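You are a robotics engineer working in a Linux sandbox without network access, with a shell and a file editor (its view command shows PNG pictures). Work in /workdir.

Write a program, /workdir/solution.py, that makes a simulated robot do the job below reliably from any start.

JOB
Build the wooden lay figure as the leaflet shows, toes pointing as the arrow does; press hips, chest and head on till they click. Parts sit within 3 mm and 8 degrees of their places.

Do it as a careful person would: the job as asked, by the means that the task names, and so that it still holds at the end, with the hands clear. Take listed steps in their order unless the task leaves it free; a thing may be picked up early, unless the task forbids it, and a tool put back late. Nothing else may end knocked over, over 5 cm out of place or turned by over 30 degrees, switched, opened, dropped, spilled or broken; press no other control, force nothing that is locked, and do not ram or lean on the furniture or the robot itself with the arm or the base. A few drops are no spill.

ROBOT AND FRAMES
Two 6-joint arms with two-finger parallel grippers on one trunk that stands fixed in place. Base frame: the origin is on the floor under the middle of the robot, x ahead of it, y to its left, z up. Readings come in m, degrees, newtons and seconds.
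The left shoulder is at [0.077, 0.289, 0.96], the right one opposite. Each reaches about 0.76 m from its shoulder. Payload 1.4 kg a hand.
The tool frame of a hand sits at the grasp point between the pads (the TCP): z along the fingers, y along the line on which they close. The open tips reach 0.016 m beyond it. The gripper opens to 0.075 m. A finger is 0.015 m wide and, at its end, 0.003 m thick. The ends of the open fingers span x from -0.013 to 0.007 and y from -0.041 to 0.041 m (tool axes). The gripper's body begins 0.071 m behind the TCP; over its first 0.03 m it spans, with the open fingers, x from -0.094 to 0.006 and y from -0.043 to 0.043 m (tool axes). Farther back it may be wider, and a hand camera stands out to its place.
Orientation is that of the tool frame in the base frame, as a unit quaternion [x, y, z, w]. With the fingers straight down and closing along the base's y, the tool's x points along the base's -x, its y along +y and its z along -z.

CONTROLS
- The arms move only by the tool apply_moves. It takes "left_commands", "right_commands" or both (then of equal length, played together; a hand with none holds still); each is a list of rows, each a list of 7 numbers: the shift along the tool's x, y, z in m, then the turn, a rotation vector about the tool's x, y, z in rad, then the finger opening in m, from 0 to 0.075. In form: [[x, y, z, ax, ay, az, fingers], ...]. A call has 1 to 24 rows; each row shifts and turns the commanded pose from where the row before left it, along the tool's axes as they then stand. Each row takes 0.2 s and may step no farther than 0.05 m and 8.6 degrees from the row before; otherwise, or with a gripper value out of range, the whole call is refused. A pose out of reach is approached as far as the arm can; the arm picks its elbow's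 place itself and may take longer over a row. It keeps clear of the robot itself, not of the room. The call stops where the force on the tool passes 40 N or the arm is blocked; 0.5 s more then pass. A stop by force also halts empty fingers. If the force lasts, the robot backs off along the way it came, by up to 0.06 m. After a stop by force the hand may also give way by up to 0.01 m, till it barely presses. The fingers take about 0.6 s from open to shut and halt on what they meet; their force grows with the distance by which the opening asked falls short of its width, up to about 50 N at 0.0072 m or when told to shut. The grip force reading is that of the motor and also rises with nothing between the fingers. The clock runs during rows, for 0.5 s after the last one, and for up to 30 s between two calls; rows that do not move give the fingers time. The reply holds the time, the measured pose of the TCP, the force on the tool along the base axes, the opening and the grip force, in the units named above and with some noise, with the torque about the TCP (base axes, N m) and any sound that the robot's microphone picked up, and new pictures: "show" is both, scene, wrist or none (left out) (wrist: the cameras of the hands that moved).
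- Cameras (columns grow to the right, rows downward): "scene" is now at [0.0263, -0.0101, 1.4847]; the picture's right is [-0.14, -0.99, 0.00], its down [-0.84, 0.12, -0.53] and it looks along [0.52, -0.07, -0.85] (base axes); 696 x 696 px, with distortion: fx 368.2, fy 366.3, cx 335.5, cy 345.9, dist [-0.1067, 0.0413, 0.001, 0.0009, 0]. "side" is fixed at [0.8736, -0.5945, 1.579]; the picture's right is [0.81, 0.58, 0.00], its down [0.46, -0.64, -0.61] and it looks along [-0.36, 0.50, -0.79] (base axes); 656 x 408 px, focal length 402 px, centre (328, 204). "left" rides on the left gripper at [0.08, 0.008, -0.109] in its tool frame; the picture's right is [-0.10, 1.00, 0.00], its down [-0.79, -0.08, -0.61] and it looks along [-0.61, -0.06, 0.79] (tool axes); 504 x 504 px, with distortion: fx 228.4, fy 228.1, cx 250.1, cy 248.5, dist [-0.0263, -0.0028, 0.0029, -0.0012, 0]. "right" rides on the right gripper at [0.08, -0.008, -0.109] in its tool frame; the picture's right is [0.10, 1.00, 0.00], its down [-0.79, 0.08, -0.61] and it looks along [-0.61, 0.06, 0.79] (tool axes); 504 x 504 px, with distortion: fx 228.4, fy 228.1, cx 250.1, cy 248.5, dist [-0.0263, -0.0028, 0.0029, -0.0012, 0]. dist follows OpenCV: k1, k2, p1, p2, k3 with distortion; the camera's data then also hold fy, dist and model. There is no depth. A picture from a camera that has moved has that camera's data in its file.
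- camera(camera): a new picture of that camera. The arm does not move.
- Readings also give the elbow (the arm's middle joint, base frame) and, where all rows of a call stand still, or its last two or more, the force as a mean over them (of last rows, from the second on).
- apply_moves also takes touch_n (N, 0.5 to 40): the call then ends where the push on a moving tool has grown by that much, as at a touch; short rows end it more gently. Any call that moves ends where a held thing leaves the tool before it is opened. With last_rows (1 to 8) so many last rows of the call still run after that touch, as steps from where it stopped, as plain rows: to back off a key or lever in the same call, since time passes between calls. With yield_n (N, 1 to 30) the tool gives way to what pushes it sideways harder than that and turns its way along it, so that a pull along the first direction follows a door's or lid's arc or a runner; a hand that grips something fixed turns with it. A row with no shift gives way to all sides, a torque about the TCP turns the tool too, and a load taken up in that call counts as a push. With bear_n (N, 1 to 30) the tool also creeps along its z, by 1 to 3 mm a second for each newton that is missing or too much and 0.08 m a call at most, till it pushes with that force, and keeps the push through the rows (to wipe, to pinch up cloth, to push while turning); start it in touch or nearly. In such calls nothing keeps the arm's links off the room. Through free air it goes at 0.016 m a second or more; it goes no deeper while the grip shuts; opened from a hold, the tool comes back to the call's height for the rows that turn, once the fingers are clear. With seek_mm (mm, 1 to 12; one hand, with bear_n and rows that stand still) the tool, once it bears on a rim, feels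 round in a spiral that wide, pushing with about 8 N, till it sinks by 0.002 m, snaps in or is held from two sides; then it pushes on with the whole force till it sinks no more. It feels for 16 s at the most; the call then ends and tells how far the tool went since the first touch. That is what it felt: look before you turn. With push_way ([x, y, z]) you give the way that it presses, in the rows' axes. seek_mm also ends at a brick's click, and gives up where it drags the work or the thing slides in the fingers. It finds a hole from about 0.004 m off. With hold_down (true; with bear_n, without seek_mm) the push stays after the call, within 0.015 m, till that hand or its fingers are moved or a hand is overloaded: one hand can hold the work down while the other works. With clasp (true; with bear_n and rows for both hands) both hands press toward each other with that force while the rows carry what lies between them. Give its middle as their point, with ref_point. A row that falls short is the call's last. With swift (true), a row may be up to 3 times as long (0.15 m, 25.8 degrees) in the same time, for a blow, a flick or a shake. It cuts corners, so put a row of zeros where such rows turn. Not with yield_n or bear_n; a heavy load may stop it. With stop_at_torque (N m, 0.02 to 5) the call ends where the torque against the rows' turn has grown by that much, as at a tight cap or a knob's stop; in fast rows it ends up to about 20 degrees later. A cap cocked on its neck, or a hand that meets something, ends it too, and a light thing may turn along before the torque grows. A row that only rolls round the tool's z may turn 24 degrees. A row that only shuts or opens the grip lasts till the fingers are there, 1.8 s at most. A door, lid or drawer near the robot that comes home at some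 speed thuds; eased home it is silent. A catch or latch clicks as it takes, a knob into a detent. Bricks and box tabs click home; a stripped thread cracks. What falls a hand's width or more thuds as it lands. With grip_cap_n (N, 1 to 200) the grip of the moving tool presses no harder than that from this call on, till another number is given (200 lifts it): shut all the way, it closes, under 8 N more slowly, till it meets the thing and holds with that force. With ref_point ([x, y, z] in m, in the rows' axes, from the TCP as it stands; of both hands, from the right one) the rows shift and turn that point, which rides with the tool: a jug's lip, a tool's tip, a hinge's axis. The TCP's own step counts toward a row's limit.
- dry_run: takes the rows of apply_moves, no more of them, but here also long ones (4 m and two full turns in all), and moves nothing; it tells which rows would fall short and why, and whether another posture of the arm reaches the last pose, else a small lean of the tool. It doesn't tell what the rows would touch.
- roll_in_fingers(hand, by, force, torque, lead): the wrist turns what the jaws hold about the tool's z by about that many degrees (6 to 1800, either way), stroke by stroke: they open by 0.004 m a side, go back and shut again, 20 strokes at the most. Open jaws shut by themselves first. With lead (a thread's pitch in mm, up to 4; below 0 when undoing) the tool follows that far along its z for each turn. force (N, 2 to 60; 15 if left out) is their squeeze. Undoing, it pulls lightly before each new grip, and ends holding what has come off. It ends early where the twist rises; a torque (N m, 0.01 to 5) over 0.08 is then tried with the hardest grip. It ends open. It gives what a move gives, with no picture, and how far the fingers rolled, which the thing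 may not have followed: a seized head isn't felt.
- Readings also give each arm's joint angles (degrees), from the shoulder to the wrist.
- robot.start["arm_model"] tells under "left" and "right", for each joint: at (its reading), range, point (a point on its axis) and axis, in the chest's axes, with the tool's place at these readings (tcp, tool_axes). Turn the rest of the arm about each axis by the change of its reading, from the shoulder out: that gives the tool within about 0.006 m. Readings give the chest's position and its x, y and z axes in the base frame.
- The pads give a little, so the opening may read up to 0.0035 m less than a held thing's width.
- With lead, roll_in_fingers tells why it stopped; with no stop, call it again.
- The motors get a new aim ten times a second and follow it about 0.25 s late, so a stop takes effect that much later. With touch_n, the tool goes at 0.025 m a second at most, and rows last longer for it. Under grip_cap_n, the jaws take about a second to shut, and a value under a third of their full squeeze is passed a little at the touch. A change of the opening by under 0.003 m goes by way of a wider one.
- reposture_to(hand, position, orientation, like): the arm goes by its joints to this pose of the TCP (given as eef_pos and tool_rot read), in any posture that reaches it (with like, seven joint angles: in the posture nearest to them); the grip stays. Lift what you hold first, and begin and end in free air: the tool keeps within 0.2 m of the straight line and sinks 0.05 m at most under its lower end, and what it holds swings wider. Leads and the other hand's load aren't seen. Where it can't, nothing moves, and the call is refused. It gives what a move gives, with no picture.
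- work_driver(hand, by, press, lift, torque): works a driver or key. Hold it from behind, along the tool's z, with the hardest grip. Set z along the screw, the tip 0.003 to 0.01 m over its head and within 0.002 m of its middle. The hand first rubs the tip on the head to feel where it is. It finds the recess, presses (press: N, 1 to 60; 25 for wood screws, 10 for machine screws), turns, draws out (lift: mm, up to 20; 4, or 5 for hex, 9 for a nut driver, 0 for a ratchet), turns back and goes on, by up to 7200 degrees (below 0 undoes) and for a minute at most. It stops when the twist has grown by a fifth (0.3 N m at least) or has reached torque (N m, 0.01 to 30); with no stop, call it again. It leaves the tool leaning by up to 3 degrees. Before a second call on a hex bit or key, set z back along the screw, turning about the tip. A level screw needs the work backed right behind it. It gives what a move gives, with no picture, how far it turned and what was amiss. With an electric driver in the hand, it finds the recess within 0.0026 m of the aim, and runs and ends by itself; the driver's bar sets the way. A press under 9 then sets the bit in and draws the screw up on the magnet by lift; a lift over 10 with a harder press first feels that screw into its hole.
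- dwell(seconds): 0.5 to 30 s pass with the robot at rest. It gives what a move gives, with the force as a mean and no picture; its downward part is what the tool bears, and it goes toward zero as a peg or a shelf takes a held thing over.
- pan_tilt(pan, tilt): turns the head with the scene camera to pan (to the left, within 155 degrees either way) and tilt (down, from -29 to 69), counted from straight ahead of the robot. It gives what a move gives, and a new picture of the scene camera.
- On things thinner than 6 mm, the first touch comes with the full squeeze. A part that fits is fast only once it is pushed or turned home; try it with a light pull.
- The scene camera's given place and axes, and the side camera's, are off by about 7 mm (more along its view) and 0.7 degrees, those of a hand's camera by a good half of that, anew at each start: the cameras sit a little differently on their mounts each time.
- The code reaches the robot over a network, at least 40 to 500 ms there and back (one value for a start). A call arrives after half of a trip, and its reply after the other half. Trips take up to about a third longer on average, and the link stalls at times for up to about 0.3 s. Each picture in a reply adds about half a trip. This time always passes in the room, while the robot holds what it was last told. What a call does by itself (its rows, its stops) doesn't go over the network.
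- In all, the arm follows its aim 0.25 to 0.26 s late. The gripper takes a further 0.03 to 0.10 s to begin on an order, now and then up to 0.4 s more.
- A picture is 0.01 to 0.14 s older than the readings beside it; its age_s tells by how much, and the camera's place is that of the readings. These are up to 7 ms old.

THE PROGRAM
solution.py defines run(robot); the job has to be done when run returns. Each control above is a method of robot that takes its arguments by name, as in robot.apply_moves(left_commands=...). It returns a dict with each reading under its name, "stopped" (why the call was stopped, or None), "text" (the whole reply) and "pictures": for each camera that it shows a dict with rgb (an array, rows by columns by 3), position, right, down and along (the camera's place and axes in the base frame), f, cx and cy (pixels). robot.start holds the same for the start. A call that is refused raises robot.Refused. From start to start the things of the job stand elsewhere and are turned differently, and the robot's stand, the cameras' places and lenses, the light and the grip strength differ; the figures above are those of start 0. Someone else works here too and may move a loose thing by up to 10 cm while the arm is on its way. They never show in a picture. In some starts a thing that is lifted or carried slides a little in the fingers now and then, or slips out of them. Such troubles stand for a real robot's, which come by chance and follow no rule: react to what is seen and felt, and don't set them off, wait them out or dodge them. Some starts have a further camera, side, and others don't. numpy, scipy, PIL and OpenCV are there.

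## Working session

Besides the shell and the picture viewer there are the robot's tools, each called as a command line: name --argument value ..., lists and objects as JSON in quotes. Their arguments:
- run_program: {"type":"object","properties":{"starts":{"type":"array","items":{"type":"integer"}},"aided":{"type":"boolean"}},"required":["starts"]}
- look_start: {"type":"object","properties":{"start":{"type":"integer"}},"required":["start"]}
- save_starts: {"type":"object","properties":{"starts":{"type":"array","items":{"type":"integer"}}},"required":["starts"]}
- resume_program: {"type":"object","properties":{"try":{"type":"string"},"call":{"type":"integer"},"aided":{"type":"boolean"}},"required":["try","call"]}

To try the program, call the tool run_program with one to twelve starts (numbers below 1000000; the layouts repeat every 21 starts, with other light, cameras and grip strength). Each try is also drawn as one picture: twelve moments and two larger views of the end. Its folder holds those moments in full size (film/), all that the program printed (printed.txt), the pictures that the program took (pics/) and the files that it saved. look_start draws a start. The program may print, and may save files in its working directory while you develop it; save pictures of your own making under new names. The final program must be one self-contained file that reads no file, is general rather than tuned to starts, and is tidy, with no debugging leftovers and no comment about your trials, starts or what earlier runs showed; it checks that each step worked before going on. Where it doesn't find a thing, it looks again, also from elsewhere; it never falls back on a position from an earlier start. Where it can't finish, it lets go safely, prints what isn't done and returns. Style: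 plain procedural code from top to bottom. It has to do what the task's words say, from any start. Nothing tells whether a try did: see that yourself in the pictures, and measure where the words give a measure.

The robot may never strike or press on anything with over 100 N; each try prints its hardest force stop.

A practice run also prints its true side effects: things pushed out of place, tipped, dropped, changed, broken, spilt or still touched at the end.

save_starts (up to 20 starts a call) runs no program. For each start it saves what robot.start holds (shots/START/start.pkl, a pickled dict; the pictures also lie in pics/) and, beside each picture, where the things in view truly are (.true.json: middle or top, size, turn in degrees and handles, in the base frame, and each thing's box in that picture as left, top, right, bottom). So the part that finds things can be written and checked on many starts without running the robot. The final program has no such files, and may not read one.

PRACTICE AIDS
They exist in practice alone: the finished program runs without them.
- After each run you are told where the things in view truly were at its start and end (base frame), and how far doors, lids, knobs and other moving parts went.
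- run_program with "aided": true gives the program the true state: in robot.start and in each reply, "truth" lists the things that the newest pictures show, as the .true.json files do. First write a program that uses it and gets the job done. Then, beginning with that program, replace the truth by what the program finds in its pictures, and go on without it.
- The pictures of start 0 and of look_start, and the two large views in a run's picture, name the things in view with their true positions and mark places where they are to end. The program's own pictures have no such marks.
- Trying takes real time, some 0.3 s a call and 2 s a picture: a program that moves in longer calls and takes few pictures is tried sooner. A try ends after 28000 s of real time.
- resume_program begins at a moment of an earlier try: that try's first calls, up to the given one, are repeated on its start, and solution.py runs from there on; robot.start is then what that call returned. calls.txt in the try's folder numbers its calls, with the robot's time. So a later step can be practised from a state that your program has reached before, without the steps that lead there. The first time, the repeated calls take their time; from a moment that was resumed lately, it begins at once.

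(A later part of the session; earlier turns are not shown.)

```bash
cd /workdir && cat src/40_filter.py src/50_measure.py
```

```text
# ---------------------------------------------------------------------------------------------------- the estimate
# The state holds each arm's joint offsets, joint plays and tool error, each camera's mount, and a small step
# for each thing, counted in the axes of what carries it: the room, a hand or another thing.

OFFSETS, PLAYS, TOOLS = {'left': 0, 'right': 24}, {'left': 6, 'right': 30}, {'left': 12, 'right': 36}
MOUNTS = {'left': 18, 'right': 42, 'scene': 48}
PLAY = np.array([.15, .15, .15, .25, .25, .25]) * DEG


def six(at):
    return slice(at, at + 6)


def spread(mm, degrees):
    return np.r_[np.ones(3) * mm * MM, np.ones(3) * degrees * DEG]


ARM_DOUBT = np.r_[np.array([1.2, 1.2, 1.2, 2.5, 2.5, 3]) * DEG, PLAY, spread(3, .3), spread(3.5, .5)]
ROBOT_DOUBT = np.r_[ARM_DOUBT, ARM_DOUBT, spread(7, .7)]


def start_estimate():
    world.x, world.P = np.zeros(len(ROBOT_DOUBT)), np.diag(ROBOT_DOUBT ** 2)
    world.things, world.mat = [new_thing(kind) for kind in KIT], new_thing('mat')


def new_thing(kind):
    world.x, world.P = np.pad(world.x, (0, 6)), np.pad(world.P, (0, 6))
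    return Record(kind=kind, shape=SHAPES.get(kind), at=len(world.x) - 6, parent=None, T=np.eye(4), state='lost')


def true_joints(hand, joints=None):
    return (joints or world.joints)[hand] + world.x[six(OFFSETS[hand])] + world.x[six(PLAYS[hand])]


def tool_error(hand):
    return nudged(np.eye(4), world.x[six(TOOLS[hand])])


def true_frames(hand, q):
    F = frames(hand, q)
    F[..., -1, :, :] = F[..., -1, :, :] @ tool_error(hand)
    return F


def solve(hand, T):
    """True joint angles that bring the true tool to these poses."""
    return joints_for(hand, T @ inverse(tool_error(hand)))


def pose(body, joints=None):
    """Pose of the room (None), a hand (its name) or a thing."""
    if body is None:
        return np.eye(4)
    if isinstance(body, str):
        return true_frames(body, true_joints(body, joints))[-1]
    return pose(body.parent, joints) @ nudged(body.T, world.x[six(body.at)])


def carried(J, at, axes, origin):
    """Adds to a Jacobian the six states that shift and turn a body along given axes."""
    J[:, six(at)] = np.block([[axes, np.cross(origin, axes.T).T], [np.zeros((3, 3)), axes]])
    return J


def jacobian(body, joints):
    """How the body's twist depends on the state."""
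    if body is None or isinstance(body, str):
        J = np.zeros((6, len(world.x)))
        if body:
            F = frames(body, true_joints(body, joints))
            J[:, six(OFFSETS[body])] = J[:, six(PLAYS[body])] = joint_twists(F)
            carried(J, TOOLS[body], F[-1, :3, :3], F[-1, :3, 3])
        return J
    return carried(jacobian(body.parent, joints), body.at, pose(body.parent, joints)[:3, :3], pose(body, joints)[:3, 3])


def anchor(thing, state, parent, T, sigma, pivot=None):
    """Starts a thing's estimate afresh at the pose T."""
    thing.state, thing.parent, thing.T = state, parent, inverse(pose(parent)) @ T
    s = six(thing.at)
    world.x[s] = world.P[s] = world.P[:, s] = 0
    loosen(thing, sigma, pivot)


def loosen(thing, sigma, pivot=None):
    """The thing may have shifted, and turned about a pivot, in the frame of what carries it."""
    A = np.eye(6)
    if pivot is not None:
        A[:3, 3:] = np.cross(pivot - thing.T[:3, 3], np.eye(3)).T
    world.P[six(thing.at), six(thing.at)] += A * sigma ** 2 @ A.T


def age_play(hand, travel):
    """What is known of an arm's play fades as its joints travel."""
    keep = np.exp(-norm(travel) / (25 * DEG)) * (.7 + .3 * np.exp(-abs(travel) / DEG))
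    s = six(PLAYS[hand])
    world.x[s] *= keep
    world.P[s] *= keep[:, None]
    world.P[:, s] *= keep
    world.P[s, s] += np.diag((1 - keep ** 2) * PLAY ** 2)


def present():
    return [t for t in world.things if t.state != 'lost']


def place_camera(view):
    """Sets the view's camera pose, its Jacobian and the pieces that may hide things, from the state."""
    hand = view.camera if view.camera in HANDS else None
    carrier = pose(hand, view.joints)
    view.T = carrier @ nudged(world.mount[hand] if hand else view.given, world.x[six(MOUNTS[view.camera])])
    view.J = carried(jacobian(hand, view.joints), MOUNTS[view.camera], carrier[:3, :3], view.T[:3, 3])
    view.screens = [(pose(world.mat), LEAFLET)] if world.mat.state != 'lost' else []
    for h in HANDS:
        F = true_frames(h, true_joints(h, view.joints))
        view.screens += [(F[-1], piece) for piece in hand_pieces(h, view.opening[h], h != hand)]
        view.screens += [(F[i], piece) for i, piece in ARM_PIECES if h != hand]


def fuse(views, sense, rounds):
    """Iterated Kalman update. sense(view, round) yields, piece by piece, what carries the piece, its points,
    the picture directions in which they were measured, the offsets found, their weights and the piece's common error."""
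    start, identity = world.x.copy(), np.eye(len(world.x))
    for k in range(rounds):
        H, g = np.zeros_like(world.P), np.zeros_like(world.x)
        for view in views:
            place_camera(view)
            for relative, points, normals, offsets, weights, common in sense(view, k):
                A = np.c_[pixel_rates(view, points, normals), offsets]
                B = np.c_[normals, np.ones(len(points))] * common
                AB = (A.T * weights) @ B
                M = (A.T * weights) @ A - AB @ np.linalg.solve((B.T * weights) @ B + np.eye(3), AB.T)
                H += relative.T @ M[:6, :6] @ relative
                g += relative.T @ M[:6, 6]
        gain = np.linalg.solve(identity + world.P @ H, world.P)
        world.x = start + gain @ (g + H @ (world.x - start))
    world.P = (gain + gain.T) / 2
    for view in views:
        place_camera(view)


# ---------------------------------------------------------------------------------------------------- pictures

LEAFLET = slab((0, 72, 260, -20, 412), (285, 170, 182, -20, 412))
FINGERTIP = np.array([(5.6, 0, 16), (5.6, 3, 16), (-5.3, 0, 16), (6, 0, 4), (6, 4.9, 4), (-9.3, 0, 12), (-16.5, 0, 4)]) * MM
EDGE_COLOURS = np.array([[1, 1, 0], [0, -2, .3], [-1, 1, 0]])
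EDGE_SHRINK = .4


def camera_pose(picture):
    T = shift(picture['position'])
    T[:3, :3] = Rotation.from_matrix(np.array([picture['right'], picture['down'], picture['along']]).T).as_matrix()
    return T


def new_view(camera, picture):
    view = Record(camera=camera, rgb=np.ascontiguousarray(picture['rgb'], np.uint8), given=camera_pose(picture),
                  focal=np.array([picture['f'], picture.get('fy', picture['f'])]),
                  centre=np.array([picture['cx'], picture['cy']]), warp=np.array(picture.get('dist', np.zeros(5)), float),
                  joints=dict(world.joints), opening=dict(world.opening))
    place_camera(view)
    return view


def project(view, points):
    local = (points - view.T[:3, 3]) @ view.T[:3, :3]
    x, y = (local[:, :2] / np.maximum(local[:, 2:], 1e-3)).T
    k1, k2, p1, p2 = view.warp[:4]
    r2 = np.minimum(x * x + y * y, 3)
    g = 1 + k1 * r2 + k2 * r2 * r2
    bent = np.stack([x * g + 2 * p1 * x * y + p2 * (r2 + 2 * x * x), y * g + p1 * (r2 + 2 * y * y) + 2 * p2 * x * y], 1)
    return bent * view.focal + view.centre, local[:, 2]


def to_level(view, pixels, z):
    """Where the rays of these pixels meet a level plane, at 2 m at the farthest."""
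    K = np.array([[view.focal[0], 0, view.centre[0]], [0, view.focal[1], view.centre[1]], [0, 0, 1]])
    flat = cv2.undistortPoints(np.array(pixels, float).reshape(-1, 1, 2), K, view.warp)[:, 0]
    rays = unit(np.c_[flat, np.ones(len(flat))]) @ view.T[:3, :3].T
    drop = view.T[Z, 3] - z
    return view.T[:3, 3] + rays * (drop / np.maximum(-rays[:, Z], drop / 2))[:, None]


def pixel_rates(view, points, normals):
    """Pixels that each point travels along its normal for a twist of its body against the camera."""
    local = (points - view.T[:3, 3]) @ view.T[:3, :3]
    n = normals * view.focal / local[:, 2:]
    rate = np.c_[n, -(n * local[:, :2]).sum(1) / local[:, 2]] @ view.T[:3, :3].T
    return np.c_[rate, np.cross(points, rate)]


def sample(image, pixels):
    flat = pixels.reshape(-1, 2).astype(np.float32)
    rows = np.pad(flat, ((0, 1024 - len(flat) % 1024), (0, 0))).reshape(-1, 1024, 2)
    values = cv2.remap(image, rows, None, cv2.INTER_LINEAR, borderMode=cv2.BORDER_REPLICATE)
    return values.reshape(-1, *image.shape[2:])[:len(flat)].reshape(pixels.shape[:-1] + image.shape[2:]).astype(np.float32)


def in_picture(view, pixels, border=4):
    return ((pixels > border) & (pixels < np.array(view.rgb.shape[1::-1]) - 1 - border)).all(-1)


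def screened(eye, points, screens, margin):
    """Which points lie behind one of the convex pieces, seen from the eye."""
    out = np.zeros(len(points), bool)
    rays = (points - eye).T.astype(np.float32)
    for T, (_, planes) in screens:
        normals = planes[:, :3] @ T[:3, :3].T
        start = (normals @ (eye - T[:3, 3]) + planes[:, 3] - margin).astype(np.float32)
        rate = normals.astype(np.float32) @ rays
        facing = start > 0
        if facing.any():
            enter = (start[facing, None] / np.maximum(-rate[facing], 1e-9)).max(0)
            out |= (enter < 1) & (start[~facing, None] + np.minimum(enter, 1) * rate[~facing] <= 0).all(0)
    return out


def visible(view, points, margin=1.5 * MM):
    pixels, depth = project(view, points)
    ok = in_picture(view, pixels) & (depth > .02)
    ok[ok] = ~screened(view.T[:3, 3], points[ok], view.screens, margin)
    return ok


def mat_colours(view):
    points = apply(pose(world.mat), grid(np.arange(-.24, .05, .008), np.arange(-.38, .38, .008), [0]))
    return sample(view.rgb, project(view, points[visible(view, points, .01)])[0]) + 3


def balance(views):
    """Takes each camera's colour cast from the grey mat."""
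    for camera in {v.camera for v in views}:
        colours = np.vstack([mat_colours(v) for v in views if v.camera == camera])
        if len(colours) > 100:
            world.tint[camera] = np.median(colours[:, 1:2] / colours, axis=0)


def tones(view, blur=.7):
    """Logarithms of the red, green and blue of a picture, without its colour cast."""
    return np.log(cv2.GaussianBlur((view.rgb + np.float32(3)) * world.tint[view.camera].astype(np.float32), (0, 0), blur))


def classify(view):
    """Gives the view maps of how much each pixel looks like light wood, dark wood, no wood, black and not green."""
    r, g, b = cv2.split(tones(view))
    wood = np.clip((r - b - .14) / .22, 0, 1) * np.clip((r - g) / .06, 0, 1)
    dark = np.clip((r - 2 * g + b + .1) / .11, 0, 1)
    grey = np.median(np.r_[np.log(mat_colours(view)[:, 1]), g[::50, ::50].ravel()])
    black = np.clip((np.float32(grey) - g - .15) / .35, 0, 1)
    maps = wood * (1 - dark / 2), wood * (1 + dark) / 2, 1 - wood, black, np.clip((r - g + .14) / .09, 0, 1)
    view.material = (255 * np.array(maps)).astype(np.uint8)
    return view


def outline(view, points):
    """Evenly spaced points on the outline of a convex piece, or None if it is not in the picture."""
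    pixels, depth = project(view, points)
    if depth.min() < .015 or not in_picture(view, pixels).any():
        return None
    a = cv2.convexHull(pixels.astype(np.float32), returnPoints=False)[:, 0]
    b = np.roll(a, -1)
    sides = pixels[b] - pixels[a]
    lengths = norm(sides) + 1e-9
    normals = sides[:, ::-1] * [1, -1] / lengths[:, None]
    ends = np.cumsum(lengths)
    count = int(np.clip(ends[-1] / 2.5, 10, 70))
    along = (np.arange(count) + .5) * ends[-1] / count
    k = np.searchsorted(ends, along)
    part = (ends[k] - along) / lengths[k]
    part = (part / depth[a[k]] / (part / depth[a[k]] + (1 - part) / depth[b[k]]))[:, None]
    rim = points[a[k]] * part + points[b[k]] * (1 - part)
    return Record(points=rim, pixels=project(view, rim)[0], normals=normals[k], hull=pixels[a],
                  lines=np.c_[normals, -(normals * pixels[a]).sum(1)])


def find_edges(view, pixels, normals, reach, material):
    """Offsets along the normals at which the material ends, and which of them are plain to see."""
    t = np.arange(-2 * int(reach + 3.5), 2 * int(reach + 3.5) + 1) / 2
    spots = pixels[:, None] + normals[:, None] * t[:, None]
    colour = sample(view.rgb, spots) * world.tint[view.camera] @ EDGE_COLOURS
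    made = sample(view.material[material], spots) / 255
    inside, outside = (made[:, :-12] + made[:, 2:-10]) / 2, (made[:, 10:-2] + made[:, 12:]) / 2
    contrast = (colour[:, 1:-11] + colour[:, 3:-9] - colour[:, 9:-3] - colour[:, 11:-1]) / 2
    slope = np.maximum(((colour[:, 5:-7] - colour[:, 7:-5]) * contrast).sum(2), 0)
    score = slope ** .35 * inside * np.maximum(inside - outside + .08, 0) * (1 - .4 * (t[6:-6] / (reach + 1)) ** 2)
    row, k = np.arange(len(pixels)), score.argmax(1)
    near = k[:, None] + np.arange(2, 11)
    step = colour[row[:, None], near - 1] - colour[row[:, None], near + 1]
    weight = np.maximum((step * contrast[row, k][:, None]).sum(2), 0) ** 2
    plain = (inside[row, k] > .5) & (inside[row, k] - outside[row, k] > .2) & (norm(contrast[row, k]) > 8)
    return (weight * t[near]).sum(1) / (weight.sum(1) + 1e-6) + EDGE_SHRINK, plain


def find_rod(view, pixels, normals, half_width, reach):
    """Offsets of the straight ridge that a rod makes near these pixels."""
    wing = int(round(2 * half_width + 3))
    n = int(2 * reach)
    t = np.arange(-n - wing, n + wing + 1) / 2
    spots = pixels[:, None, None] + normals[:, None, None] * t[:, None, None] \
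        + (normals[:, ::-1] * [1, -1])[:, None, None] * np.arange(-3, 4, 1.5)[:, None]
    across = np.lib.stride_tricks.sliding_window_view(sample(view.rgb, spots).mean(2), 2 * wing + 1, axis=1)
    left, right = across[..., :1], across[..., -1:]
    core = max(wing - 4, 1)
    score = norm(np.moveaxis(across[..., wing - core:wing + core + 1] - (left + right) / 2, 2, 3)).mean(2) \
        - .6 * norm((left - right)[..., 0])
    row = np.arange(len(pixels))
    ends = grid(np.arange(2 * n + 1), np.arange(2 * n + 1))
    lines = np.round(np.linspace(ends[:, 0], ends[:, 1], len(pixels), axis=1)).astype(int)
    k = lines[(np.clip(score, 0, 40)[row, lines].mean(1) * (1 - .3 * (norm(ends - n) / (n + 1)) ** 2)).argmax()]
    ground = left + (right - left) * np.linspace(0, 1, 2 * wing + 1)
    weight = norm(np.swapaxes((across - ground)[row, k], 1, 2))
    weight = np.minimum(weight, .7 * weight.max(1, keepdims=True)) ** 2
    return (k - n) / 2 + weight @ np.arange(-wing, wing + 1) / 2 / (weight.sum(1) + 1e-6), score[row, k] > 9


def features(view):
    """The outlines and rods that the view should show, each with the points that nothing hides."""
    found = []
    for thing in present():
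        T = pose(thing, view.joints)
        for material, points in thing.shape.pieces:
            piece = outline(view, apply(T, points))
            if piece:
                piece.thing, piece.material, piece.solid = thing, material, material != BARE
                piece.ceiling = T[Z, 3] + thing.shape.height - MM if thing.kind == 'stand' else np.inf
                found.append(piece)
        for a, b, radius in thing.shape.rods:
            ends, depth = project(view, apply(T, np.array([a, b])))
            count = int(min(norm(ends[1] - ends[0]) / 8, 20))
            if count > 1 and depth.min() > .02:
                points = apply(T, np.linspace(a, b, 2 * count + 1)[1::2])
                pixels = project(view, points)[0]
                found.append(Record(thing=thing, material=None, solid=False, points=points, pixels=pixels,
                                    normals=unit(np.gradient(pixels, axis=0))[:, ::-1] * [1, -1],
                                    half_width=radius * view.focal[0] / depth.mean()))
    if not found:
        return []
    points, pixels = np.vstack([f.points for f in found]), np.vstack([f.pixels for f in found])
    owner = np.repeat(np.arange(len(found)), [len(f.points) for f in found])
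    clear = visible(view, points)
    for i, piece in enumerate(found):
        if piece.solid:
            near = clear & (owner != i) & (points[:, Z] < piece.ceiling) \
                & ((pixels > piece.hull.min(0) - 3) & (pixels < piece.hull.max(0) + 3)).all(1)
            clear[near] = (pixels[near] @ piece.lines[:, :2].T + piece.lines[:, 2]).max(1) > 2.5
        elif piece.material is None:
            near = clear & (owner != i) & np.array([f.material is None for f in found])[owner]
            across = ((pixels[near, None] - piece.pixels) * piece.normals).sum(2)
            clear[near] = ~((abs(across) < 2 * piece.half_width + 3) & (norm(pixels[near, None] - piece.pixels) < 12)).any(1)
    for i, f in enumerate(found):
        f.points, f.pixels, f.normals = (a[clear[owner == i]] for a in (f.points, f.pixels, f.normals))
    return [f for f in found if len(f.points) > 2]


def fingertips(view):
    """The outlines of the camera's own fingertips, which tell where the camera sits on the hand."""
    found = []
    for s in (-1, 1) if view.camera in HANDS else ():
        T = pose(view.camera, view.joints) @ shift(0, s * view.opening[view.camera] / 2, 0)
        tip = outline(view, apply(T, FINGERTIP * [1, s, 1]))
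        keep = apply(inverse(T), tip.points)[:, Z] > FINGERTIP[:, Z].min() + MM
        found.append(Record(thing=view.camera, material=BLACK, points=tip.points[keep], pixels=tip.pixels[keep],
                            normals=tip.normals[keep]))
    return found


def mat_edges(view):
    """The back and side edges of the mat as the view should show them."""
    found = []
    for axis, s in (X, 1), (Y, 1), (Y, -1):
        T = pose(world.mat) @ turn(Z, heading(s * np.eye(2)[axis])) @ shift(MAT_SIZE[axis] / 2, 0, 0)
        side_shows = apply(inverse(T), view.T[:3, 3])[X] > 0
        points = apply(T, grid([0], np.linspace(-.48, .48, 40) * MAT_SIZE[1 - axis], [side_shows * (TABLE_TOP - MAT_TOP)]))
        points = points[visible(view, points, .01)]
        if len(points) > 4:
            pixels = project(view, points)[0]
            normals = unit(project(view, points + T[:3, Y] * MM)[0] - pixels)[:, ::-1] * [1, -1]
            normals *= np.sign(((project(view, points + T[:3, X] * MM)[0] - pixels) * normals).sum(1, keepdims=True))
            found.append(Record(thing=world.mat, material=GREY, points=points, pixels=pixels, normals=normals))
    return found


def fit_outlines(views, sources=(features,), rounds=5):
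    """Updates the estimate from the views, and notes in each how much of every thing it showed and how well it fitted."""
    def sense(view, k):
        view.shown, view.fitted = np.zeros((2, len(world.x)))
        for f in [f for source in sources for f in source(view)]:
            relative = jacobian(f.thing, view.joints) - view.J
            rates = pixel_rates(view, f.points, f.normals) @ relative
            doubt = np.sqrt(((rates @ world.P) * rates).sum(1).mean())
            reach = max(2., min(2.5 * doubt, max(14, .4 * np.ptp(f.pixels, axis=0).max())) * .6 ** k)
            if f.material is None:
                if reach > 4:
                    continue
                offsets, plain = find_rod(view, f.pixels, f.normals, f.half_width, reach)
            else:
                offsets, plain = find_edges(view, f.pixels, f.normals, reach, f.material)
            if f.material in (LIGHT, DARK, GREY):
                view.shown[f.thing.at] += len(plain)
                view.fitted[f.thing.at] += (plain & (abs(offsets) < 1.2)).sum()
            if plain.sum() > max(2, .25 * len(plain)):
                weights = plain / (1 + (3 * offsets / reach) ** 2) / (.2 * reach) ** 2 / np.sqrt(max(1, plain.sum() / 6))
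                yield relative, f.points, f.normals, offsets, weights, np.array([.2, .2, .3 * (f.material is not None)])
    fuse(views, sense, rounds)


def support(thing, views):
    """How many outline points of the thing the views showed, and the share of them that fitted."""
    shown = sum(v.shown[thing.at] for v in views)
    return shown, sum(v.fitted[thing.at] for v in views) / max(shown, 1)
```

```bash
cd /workdir && cat src/55_mat.py src/57_recognise.py && cat dev/off.py dev/t8.py dev/t9.py dev/t7.py dev/t5.py tools/build.py
```

```text
# ---------------------------------------------------------------------------------------------------- the mat

def top_view(views, images, frame, xs, ys):
    """The mean of the images, laid out on a level grid; NaN where no view shows it."""
    points = apply(frame, grid(xs, ys, [0]))
    total, count = np.zeros((2, len(points)))
    for view, image in zip(views, images):
        shown = visible(view, points, .006)
        total += shown * sample(image, project(view, points)[0])
        count += shown
    return (total / np.where(count, count, np.nan)).reshape(len(xs), len(ys))


def find_mat(views, guess, yaws, span, cell):
    """Finds the grey mat by its edges against the greener table. Returns its pose and how plain the edges were."""
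    greens = [np.subtract(*cv2.split(tones(v))[1::-1]) for v in views]
    (a, b), n, best = np.round(MAT_SIZE / 2 / cell).astype(int), int(span / cell), (-np.inf, guess)
    xs, ys = np.arange(-a - n - 2, a + n + 3) * cell, np.arange(-b - n - 2, b + n + 3) * cell
    for yaw in yaws:
        frame = guess @ turn(Z, yaw)
        green = top_view(views, greens, frame, xs, ys)
        along_x, along_y = (np.nan_to_num(np.clip(np.roll(green, -1, k) + np.roll(green, -2, k) - np.roll(green, 1, k)
                                                  - np.roll(green, 2, k), -.25, .25)) for k in (X, Y))
        ends, sides = cv2.blur(along_x, (2 * b + 1, 1)), cv2.blur(along_y, (1, 2 * a + 1))
        score = np.roll(sides, -b, Y) - np.roll(sides, b, Y) + np.roll(ends, -a, X)
        score = score[a + 2:-a - 2, b + 2:-b - 2]
        i, j = np.unravel_index(score.argmax(), score.shape)
        best = max(best, (score.max(), frame @ shift((i - n) * cell, (j - n) * cell, 0)), key=lambda b: b[0])
    return best[::-1]


def on_mat(points, margin=0.):
    return (abs(apply(inverse(pose(world.mat)), points)[..., :2]) < MAT_SIZE / 2 + margin).all(-1)


def level(points):
    return np.where(on_mat(points), MAT_TOP, TABLE_TOP)


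# ---------------------------------------------------------------------------------------------------- finding parts

SCAN_LINES, AROUND = (np.arange(10) + .5) / 10, turn(Z, (np.arange(20) + .5) * np.pi / 10)[:, :2, X]
NEARBY = grid(np.arange(-3, 4), np.arange(-3, 4), [0])
SIGNS = {LIGHT: np.array([1, 0]), DARK: np.array([0, 1]), BARE: np.array([0, -1])}


def laid_down(shape, T):
    """These orientations, with the shape resting on z = 0 and its middle over the origin."""
    offset = -apply(T, shape.middle)
    offset[..., Z] = -apply(T, shape.points)[..., Z].min(-1)
    return shift(offset) @ T


def resting_poses(shape):
    yaws = turn(Z, np.arange(24) * 15 * DEG)
    upright = yaws[:24 // shape.ways if shape.ways else 1]
    return laid_down(shape, np.concatenate([upright] + [yaws @ turn(axis, angle * DEG) for axis, angle in shape.leans]))


def evidence(view):
    """For each pixel, from -1 to 1, how much it speaks for light and for dark wood that no known thing explains."""
    signs = np.dstack(view.material[:2]) / np.float32(127.5) - 1
    size = int(view.focal[0] * .06 / max(view.T[Z, 3] - MAT_TOP, .15))
    floor = cv2.morphologyEx(np.uint8((view.material[BARE] < 150) | (view.material[BLACK] > 200)),
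                             cv2.MORPH_OPEN, np.ones((size, size)))
    floor = cv2.dilate(floor, np.ones((7, 7)))
    rows, columns = np.nonzero(floor)
    if len(rows):
        floor[rows, columns] = ~on_mat(to_level(view, np.c_[columns, rows], MAT_TOP), .003)
    for thing in present():
        for _, points in thing.shape.pieces:
            piece = outline(view, apply(pose(thing, view.joints), points))
            if piece:
                hull = np.int32(np.round(piece.hull))
                cv2.polylines(cv2.fillConvexPoly(floor, hull, 1), [hull], True, 1, 3)
    signs[floor > 0] = np.minimum(signs[floor > 0], 0)
    return signs


def carve(views, signs):
    """Places on the table where all views that can tell show wood."""
    xs, ys = np.arange(-.3, .33, .002), np.arange(-.49, .55, .002)
    points = apply(pose(world.mat), grid(xs, ys, [.003]))
    wood, bare = np.zeros((2, len(points)), np.float32)
    for view, sign in zip(views, signs):
        value = sample(cv2.GaussianBlur(sign.max(2), (0, 0), 1), project(view, points)[0])
        shown = cv2.resize(np.uint8(visible(view, points.reshape(len(xs), len(ys), 3)[::4, ::4].reshape(-1, 3), .006))
                           .reshape(-(-len(xs) // 4), -1), (len(ys), len(xs)), interpolation=cv2.INTER_NEAREST).ravel()
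        wood += shown * (value > .15)
        bare += shown * (value < -.4)
    solid = (wood >= min(2, len(views))) & (wood > 3 * bare)
    _, _, stats, centres = cv2.connectedComponentsWithStats(np.uint8(solid).reshape(len(xs), len(ys)))
    return [apply(pose(world.mat), np.array([xs[0] + i * .002, ys[0] + j * .002, 0]))
            for (j, i), area in zip(centres[1:], stats[1:, cv2.CC_STAT_AREA]) if area >= 6]


def cover(view, sums, shape, poses, offsets):
    """The evidence inside the shape's outline for each pose and offset, and the outline's area, in square metres."""
    centre = poses[:, :3, 3].mean(0)
    pixels, depth = project(view, centre + np.r_[np.zeros((1, 3)), offsets])
    main, total, areas = SIGNS[shape.pieces[0][0]], 0, []
    for points, sign in [(shape.points, main)] + [(p, .7 * (SIGNS[m] - main)) for m, p in shape.pieces[1:]]:
        flat = project(view, apply(poses, points[::2 * (len(points) // 200) + 1]).reshape(-1, 3))[0].reshape(len(poses), -1, 2)
        height = np.ptp(flat[..., 1], axis=1)[:, None]
        rows = flat[..., 1].min(1)[:, None] + height * SCAN_LINES
        limits = ((flat @ AROUND.T).max(1)[:, None] - rows[..., None] * AROUND[:, 1]) / AROUND[:, 0]
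        left, right = limits[..., AROUND[:, 0] < 0].max(2), limits[..., AROUND[:, 0] > 0].min(2)
        before, through = (sample(sums, np.float32(np.stack([x - .5, rows], -1))[:, None] + np.float32(pixels[1:] - pixels[0])[:, None])
                           for x in (left, right))
        total = total + (through - before).mean(2) @ sign * height
        areas.append((right - left).mean(1) * height[:, 0])
    scale = (depth[0] / view.focal[0]) ** 2
    return total * scale, areas[0] * scale


def best_rest(sights, place, shape):
    """The resting pose near a place that explains most wood, the area that it explains and that area's share."""
    poses = shift(place) @ resting_poses(shape)
    rough = sum(cover(*sight, shape, poses, NEARBY * 4 * MM)[0] for sight in sights[:3])
    keep = np.argsort(-rough.max(1) - (poses[:, Z, Z] > .99) * .1 * rough.max())[:14]
    poses = shift(NEARBY[rough[keep].argmax(1)] * 4 * MM) @ poses[keep]
    fine, areas = zip(*[cover(*sight, shape, poses, NEARBY * 1.3 * MM) for sight in sights])
    slack = maximum_filter(np.reshape(fine, (len(sights), -1, 7, 7)), (1, 1, 3, 3)).reshape(np.shape(fine))
    score = (.85 * slack + .15 * np.array(fine)).mean(0)
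    k, n = np.unravel_index(score.argmax(), score.shape)
    return shift(NEARBY[n] * 1.3 * MM) @ poses[k], score.max(), score.max() / np.mean(areas, 0)[k]


def sights_of(place, views, sums):
    """The sharpest views that show a place, each with its sums of evidence along the rows."""
    probes = place + grid([-.008, .008], [-.008, .008], [.005, .035])
    sights = [(v, s) for v, s in zip(views, sums) if visible(v, probes).all()]
    sights.sort(key=lambda sight: norm(sight[0].T[:3, 3] - place) / sight[0].focal[0])
    return sights[:5]


def set_loose(thing, T, mm, degrees):
    """Anchors a thing as resting on the table, its place known to so many millimetres and degrees."""
    lying = T[Z, Z] < .99
    anchor(thing, 'loose', None, T, spread([mm, mm, .3 + lying], [.2 + 5 * lying, .2 + 5 * lying, degrees]), apply(T, thing.shape.middle))


def recognise(views, things):
    """Finds lost things in the views, the ones that explain most wood first."""
    signs = [evidence(v) for v in views]
    sums = [np.cumsum(s, axis=1) for s in signs]
    options = []
    for place in carve(views, signs):
        place[Z] = level(place)
        sights = sights_of(place, views, sums)
        options += [(*best_rest(sights, place, SHAPES[kind]), kind, place) for kind in {t.kind for t in things} if sights]
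    taken = []
    for T, _, share, kind, place in sorted(options, key=lambda option: -option[1]):
        thing = next((t for t in things if t.kind == kind and t.state == 'lost'), None)
        if thing and share > .3 and all(norm(place - other) > 0 for other in taken) \
                and sphere_gap(spheres_of(thing, T), present_spheres()) > -.005:
            set_loose(thing, T, 2.5, 7)
            taken.append(place)
    return len(taken)


def spheres_of(thing, T=None):
    return np.c_[apply(pose(thing) if T is None else T, thing.shape.spheres[:, :3]), thing.shape.spheres[:, 3]]


def present_spheres(ignore=()):
    return np.vstack([np.zeros((0, 4))] + [spheres_of(t) for t in present() if not any(t is i for i in ignore)])


def sphere_gap(a, b):
    return (norm(a[..., None, :3] - b[:, :3]) - a[..., 3:] - b[:, 3]).min((-1, -2), initial=1.)
# offline helpers for old logs
import sys; sys.path.insert(0,'/workdir/dev'); sys.path.insert(0,'/workdir/tools')
import core; from core import *; from mont import mont, crop
import pickle, time
cv2.setNumThreads(1)
np.set_printoptions(precision=2, suppress=True, linewidth=200)
KIND={'figure stand':'stand','waist ball':'waist','wooden foot':'foot','wooden shin':'shin','knee ball':'knee','wooden thigh':'thigh','wooden upper arm':'upper arm','wooden forearm':'forearm','wooden hand':'hand'}
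def readpose(r,h):
    T=shift(r[h+'_eef_pos']); T[:3,:3]=Rotation.from_quat(r[h+'_tool_rot']).as_matrix(); return T
def setstate(r):
    for h in HANDS:
        q=joints_for(h,readpose(r,h))
        if h in world.joints: age_play(h,q-world.joints[h])
        world.joints[h]=q; world.opening[h]=r[h+'_opening']
def begin(run):
    log=pickle.load(open(run+'/log.pkl','rb')); start_estimate(); world.joints={}; world.opening={}; world.leaflet=None
    world.tint={c:np.ones(3) for c in MOUNTS}; world.mount={h:inverse(readpose(log[0],h))@camera_pose(log[0]['pictures'][h]) for h in HANDS}
    E=[dict(cam=c,tag=e['tag'],state=e['state'],c=p,file=run+'/'+p['file']) for e in log for c,p in e['pictures'].items() if c!='side']
    return log,E
def mk(e):
    setstate(e['state']); v=new_view(e['cam'],dict(e['c'],rgb=cv2.imread(e['file'])[...,::-1])); v.file=e['file']; return v
def truth_pose(t):
    k=KIND[t['name']]; T=on_plane(t['centre'][0],t['centre'][1],t['yaw']*DEG,t['foot_top_z'][0])
    return k,T@shift(0,.009,0) if k=='foot' else T
def draw(v,k=1.5,screens=False,things=True,gamma=.7,mat=False):
    im=cv2.resize((255*(v.rgb[...,::-1]/255.)**gamma).astype(np.uint8),None,fx=k,fy=k,interpolation=cv2.INTER_CUBIC)
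    P=lambda uv:np.round(((np.clip(uv,-3000,3000)+.5)*k-.5)*16).astype(np.int32)
    if things:
        for f in features(v)+(mat_edges(v)+fingertips(v) if mat else []):
            for p in P(f.pixels): cv2.circle(im,tuple(int(a) for a in p),10,(0,255,0) if f.material is not None else (255,0,255),-1,cv2.LINE_AA,4)
    if screens:
        for T,(c,pl) in v.screens:
            uv,z=project(v,apply(T,c))
            if z.min()>.01: cv2.polylines(im,[cv2.convexHull(P(uv))],True,(0,255,255),1,cv2.LINE_AA,4)
    return im[::-1,::-1].copy() if v.camera!='scene' else im
def calib0():
    import lib0
    log,E=begin('runs/004_start0'); used=set()
    for k,T in [truth_pose(t) for t in log[0]['truth']]+[('hips',on_plane(.4422,-.1827,89.6*DEG)),('head',on_plane(.5386,-.4206,0)),('chest',on_plane(.541,-.4947,15.5*DEG))]:
        t=[t for t in world.things if t.kind==k and t.state=='lost'][0]; anchor(t,'loose',None,T,spread([.4,.4,.1],[.1,.1,.5]))
    for h in HANDS: s=six(OFFSETS[h]); world.x[s]=lib0.OFF[h]; world.P[s,s]=np.eye(6)*(.4*DEG)**2
    E=[e for e in E if e['tag']=='cal']; balance([mk(e) for e in E[::3]]); V=[]
    for e in E:
        v=classify(mk(e)); fit_outlines([v],FING); V.append(v)
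    return V
FING=False
from off import *
from t7 import report
ims=[]
def sweep(views,sources,rounds):
    for v in views:
        for h in HANDS: age_play(h,np.ones(6))
        fit_outlines([v],sources,rounds)
for st in (0,4,13):
    log,E=begin(f'runs/004_start{st}'); t0=time.time()
    e=[e for e in E if e['tag']=='scene'][0]; C=[e for e in E if e['tag']=='cal']
    sc=mk(e); T,s=find_mat([sc],on_plane(.6,0,0),np.arange(-70,71,3)*DEG,.35,.01); anchor(world.mat,'fixed',None,T,spread([15,15,0],[0,0,2]))
    V=[sc]+[mk(C[i]) for i in (3,6,10,12,1,16,19,22,29,31)]
    balance(V); [classify(v) for v in V]
    recognise([sc],world.things[:1]); loosen(world.things[0],spread([8,8,0],0))
    sweep(V,(fingertips,mat_edges,features),8); print([round(support(world.mat,[v])[1],2) for v in V])
    for it in range(2):
        for v in V: place_camera(v)
        for t in world.things: t.state='lost'
        recognise(V,world.things); report(log[0]['truth']); print(time.time()-t0)
        n=len(ROBOT_DOUBT); world.P[:n,:n]+=np.diag((ROBOT_DOUBT/3)**2); loosen(world.mat,spread([5,5,0],[0,0,.5]))
        for t in present(): loosen(t,spread([3,3,0],0))
        sweep(V,(fingertips,mat_edges,features),5)
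        for h in HANDS: print(h,world.x[six(OFFSETS[h])]/DEG,world.x[six(TOOLS[h])][:3]*1e3)
        for h in HANDS: age_play(h,np.ones(6)*3)
    report(log[0]['truth']); print([round(float(support(t,V)[1]),2) for t in world.things],time.time()-t0)
    for v in V: place_camera(v)
    ims+=[draw(v,1,mat=True)[200:504,:504] for v in V[:1]+V[1::2]+V[-1:]+V[8:9]]
mont(ims,4,'view/a.png',.9)
from off import *
from t7 import report
import lib0
def sweep(views,sources,rounds):
    for v in views:
        for h in HANDS: age_play(h,np.ones(6))
        fit_outlines([v],sources,rounds)
log,E=begin('runs/004_start0')
e=[e for e in E if e['tag']=='scene'][0]; C=[e for e in E if e['tag']=='cal']
sc=mk(e); T,s=find_mat([sc],on_plane(.6,0,0),np.arange(-70,71,3)*DEG,.35,.01); anchor(world.mat,'fixed',None,T,spread([15,15,0],[0,0,2]))
TT=[truth_pose(t) for t in log[0]['truth']]+[('hips',on_plane(.4422,-.1827,89.6*DEG)),('head',on_plane(.5386,-.4206,0)),('chest',on_plane(.541,-.4947,15.5*DEG))]
for k,T in TT:
    t=[t for t in world.things if t.kind==k and t.state=='lost'][0]; anchor(t,'loose',None,T,spread([.4,.4,.1],[.1,.1,.5]))
for h in HANDS: s=six(OFFSETS[h]); world.x[s]=lib0.OFF[h]; world.P[s,s]=np.eye(6)*(.4*DEG)**2
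A=[sc]+[mk(c) for c in C]; balance(A); [classify(v) for v in A]; sweep(A[1:]+A[:1],(fingertips,features),5)
# mat edges
x=world.x.copy(); P=world.P.copy(); keep=[v.T.copy() for v in A]
def edge_res():
    out={0:[],1:[],2:[]}
    for v in A:
        for f in mat_edges(v):
            loc=apply(inverse(pose(world.mat)),f.points); k=0 if abs(loc[:,0]-MAT_SIZE[0]/2).max()<1e-4 else 1 if loc[0,1]>0 else 2
            o,pl=find_edges(v,f.pixels,f.normals,8,GREY); out_dir=pose(world.mat)[:3,0] if k==0 else pose(world.mat)[:3,1]*(1 if k==1 else -1)
            rate=pixel_rates(v,f.points,f.normals)[:,:3]@out_dir
            out[k]+=list(np.c_[loc[:,1 if k==0 else 0],o/rate,loc[:,2]][pl&(rate>300)])
    return {k:np.array(a) for k,a in out.items()}
for it in range(2):
    R=edge_res(); 
    for k,a in R.items(): print(k,len(a),np.polyfit(a[:,0],a[:,1],1)*[57.3,1e3],np.median(a[:,1])*1e3,a[:,1].std()*1e3)
    world.mat.T=world.mat.T@shift(np.median(R[0][:,1]),(np.median(R[1][:,1])-np.median(R[2][:,1]))/2,0)@turn(Z,-np.polyfit(R[2][:,0],R[2][:,1],1)[0]/2+np.polyfit(R[1][:,0],R[1][:,1],1)[0]/2)
V=[sc]+[A[1+i] for i in (3,6,10,12,1,16,19,22,29,31)]
for t in world.things: t.state='lost'
t0=time.time(); signs=[evidence(v) for v in V]; sums=[np.cumsum(s,axis=1) for s in signs]
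for place in carve(V,signs):
    k,T=min(TT,key=lambda a:norm(apply(a[1],SHAPES[a[0]].middle)[:2]-place[:2]))
    si=sights_of(place,V,sums); o=sorted([(a,sh,kk,G) for kk in set(KIT) for G,a,sh in [best_rest(si,place,SHAPES[kk])]],key=lambda o:-o[0])[:4]; print(len(si),end=' ')
    print(k,(place-apply(T,SHAPES[k].middle))[:2]*1e3,[(q[2],int(q[0]*1e6),round(q[1],2),int(np.degrees(np.arccos(min(1,q[3][2,2]))))) for q in o])
print(time.time()-t0); cv2.imwrite('view/a.png',np.vstack([np.hstack([(127+127*signs[i][:300,:504,c]).astype(np.uint8) for i in (1,7,9)]) for c in (0,1)]))
xs,ys=np.arange(.12,-.33,-.001),np.arange(.5,-.5,-.001); Pp=apply(pose(world.mat),grid(xs,ys,[0.001])); st=[]
for v in A[1:]:
    im=sample(v.rgb,project(v,Pp)[0]).mean(1); im[~visible(v,Pp,.004)|(norm(Pp-v.T[:3,3])>.42)]=np.nan; st.append(im.reshape(len(xs),len(ys)))
cv2.imwrite('view/b.png',cv2.resize(np.nan_to_num(np.nanmedian(st,0)).astype(np.uint8),None,fx=2,fy=2))
pickle.dump((pose(world.mat),[(v.T,v.file) for v in A]),open('dev/cal0b.pkl','wb'))
ims=[]
for kind,T in [a for a in TT if a[0] in('forearm','thigh','upper arm','foot')][:6]:
    for v,s in sights_of(T[:3,3],V,signs)[:3]:
        o=outline(v,apply(T,SHAPES[kind].points)); x0,y0=(o.pixels.mean(0)-22).astype(int); k=6
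        for src in (v.rgb[...,::-1],(127+127*s[...,:1].repeat(3,2)).astype(np.uint8)):
            im=cv2.resize(src[max(y0,0):y0+44,max(x0,0):x0+44],None,fx=k,fy=k,interpolation=cv2.INTER_NEAREST)
            cv2.polylines(im,[np.int32((o.hull-[x0,y0]+.5)*k)],True,(0,255,0)); ims.append(im)
mont(ims,6,'view/a.png')
from off import *
import sys
def report(truth):
    TT=[truth_pose(t) for t in truth]; out=[]
    for t in world.things:
        if t.state=='lost': out.append(f'{t.kind}:LOST'); continue
        T=pose(t); c=[G for k,G in TT if k==t.kind]
        if not c: out.append(f'{t.kind}:{T[:2,3]} tilt {np.degrees(np.arccos(min(1,T[2,2]))):.0f}'); continue
        G=min(c,key=lambda G:norm(G[:3,3]-T[:3,3])); out.append(f'{t.kind}:{np.round((T-G)[:3,3]*1e3,1)} t{np.degrees(np.arccos(min(1,T[2,2]))):.0f}'+(f' yaw{wrap(heading(T[:3,0])-heading(G[:3,0]),2*np.pi/t.shape.ways)/DEG:.0f}' if t.shape.ways else ''))
    print('; '.join(out))
if __name__=='__main__':
  ims=[]; tops=[]
  for st in (0,4,13):
    log,E=begin(f'runs/004_start{st}'); t0=time.time()
    e=[e for e in E if e['tag']=='scene'][0]; C=[e for e in E if e['tag']=='cal']
    sc=mk(e); T,s=find_mat([sc],on_plane(.6,0,0),np.arange(-70,71,3)*DEG,.35,.01); world.mat=T
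    V=[mk(C[i]) for i in (3,6,10,12,1,16,19,22,29,31)]
    balance([sc]+V); [classify(v) for v in [sc]+V]; print('mat',time.time()-t0)
    recognise([sc],world.things[:1]); report(log[0]['truth']); print(time.time()-t0)
    loosen(world.things[0],spread([8,8,0],0)); fit_outlines([sc])
    for v in V:
        for h in HANDS: age_play(h,np.ones(6))
        fit_outlines([v],True,8); print(round(v.fitted.sum()/max(1,v.shown.sum()),2),end=' ')
    print(time.time()-t0)
    for h in HANDS: print(h,world.x[six(OFFSETS[h])]/DEG,world.x[six(TOOLS[h])][:3]*1e3)
    for h in HANDS: age_play(h,np.ones(6)*3)
    for v in [sc]+V: place_camera(v)
    recognise([sc]+V,world.things[1:]); report(log[0]['truth']); print(time.time()-t0)
    for v in [sc]+V:
        for h in HANDS: age_play(h,np.ones(6))
        fit_outlines([v])
    report(log[0]['truth']); print([round(support(t,V)[1],2) for t in world.things],time.time()-t0)
    ims+=[draw(v,1.2)[200:,:600] for v in (V[0],V[7],V[8])]
    for v in [sc]+V: place_camera(v)
    world.mat,s=find_mat([sc]+V,T,np.arange(-2,2.1,.33)*DEG,.03,.003); print(world.mat[:2,3],heading(world.mat[:3,0])/DEG,time.time()-t0)
    xs,ys=np.arange(.3,-.33,-.001),np.arange(.5,-.5,-.001); P=apply(world.mat,grid(xs,ys,[0.002])); st=[]
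    for v in V:
        im=sample(v.rgb,project(v,P)[0]).mean(1); im[~visible(v,P,.004)]=np.nan; st.append(im.reshape(len(xs),len(ys)))
    tops.append(np.nan_to_num(np.nanmedian(st,0)).astype(np.uint8)[...,None].repeat(3,2)[180:])
  mont(ims,3,'view/a.png'); mont(tops,1,'view/b.png',1.4)
from off import *
def load(i):
    s=pickle.load(open(f'shots/{i}/start.pkl','rb')); start_estimate(); world.joints={}; world.opening={}; world.leaflet=None
    world.tint={c:np.ones(3) for c in MOUNTS}; world.mount={h:inverse(readpose(s,h))@camera_pose(s['pictures'][h]) for h in HANDS}; setstate(s); return s
if __name__=='__main__':
  ims=[]; M={}
  for i in range(20):
    s=load(i); v=new_view('scene',s['pictures']['scene']); t=time.time()
    T,sc=find_mat([v],on_plane(.6,0,0),np.arange(-70,71,3)*DEG,.35,.01)
    T,sc2=find_mat([v],T,np.arange(-2,2.1,.33)*DEG,.02,.003); M[i]=T
    print(i,T[:2,3],round(heading(T[:3,0])/DEG,1),round(sc,2),round(sc2,2),round(time.time()-t,1))
    xs,ys=np.arange(.45,-.35,-.002),np.arange(.7,-.6,-.002); P=apply(T,grid(xs,ys,[0])); im=sample(v.rgb,project(v,P)[0]); im[~visible(v,P)]=np.nan
    ims.append(im.reshape(len(xs),len(ys),3)[...,::-1])
  pickle.dump(M,open('dev/mats.pkl','wb'))
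  med=np.nan_to_num(np.nanmedian(ims,0)).astype(np.uint8); cv2.imwrite('view/b.png',cv2.resize(med,None,fx=2.5,fy=2.5,interpolation=cv2.INTER_CUBIC))
  ims=[np.nan_to_num(i).astype(np.uint8) for i in ims]
  for m in ims: cv2.rectangle(m,(int((.7-.416)/.002),int((.45-.278)/.002)),(int((.7+.416)/.002),int((.45+.278)/.002)),(0,255,255),1)
  mont(ims,4,'view/a.png',.7)
import glob,sys
src=''.join(open(f).read() for f in sorted(glob.glob('/workdir/src/*.py')))
open('/workdir/dev/core.py','w').write(src.rstrip()+'\n')
```

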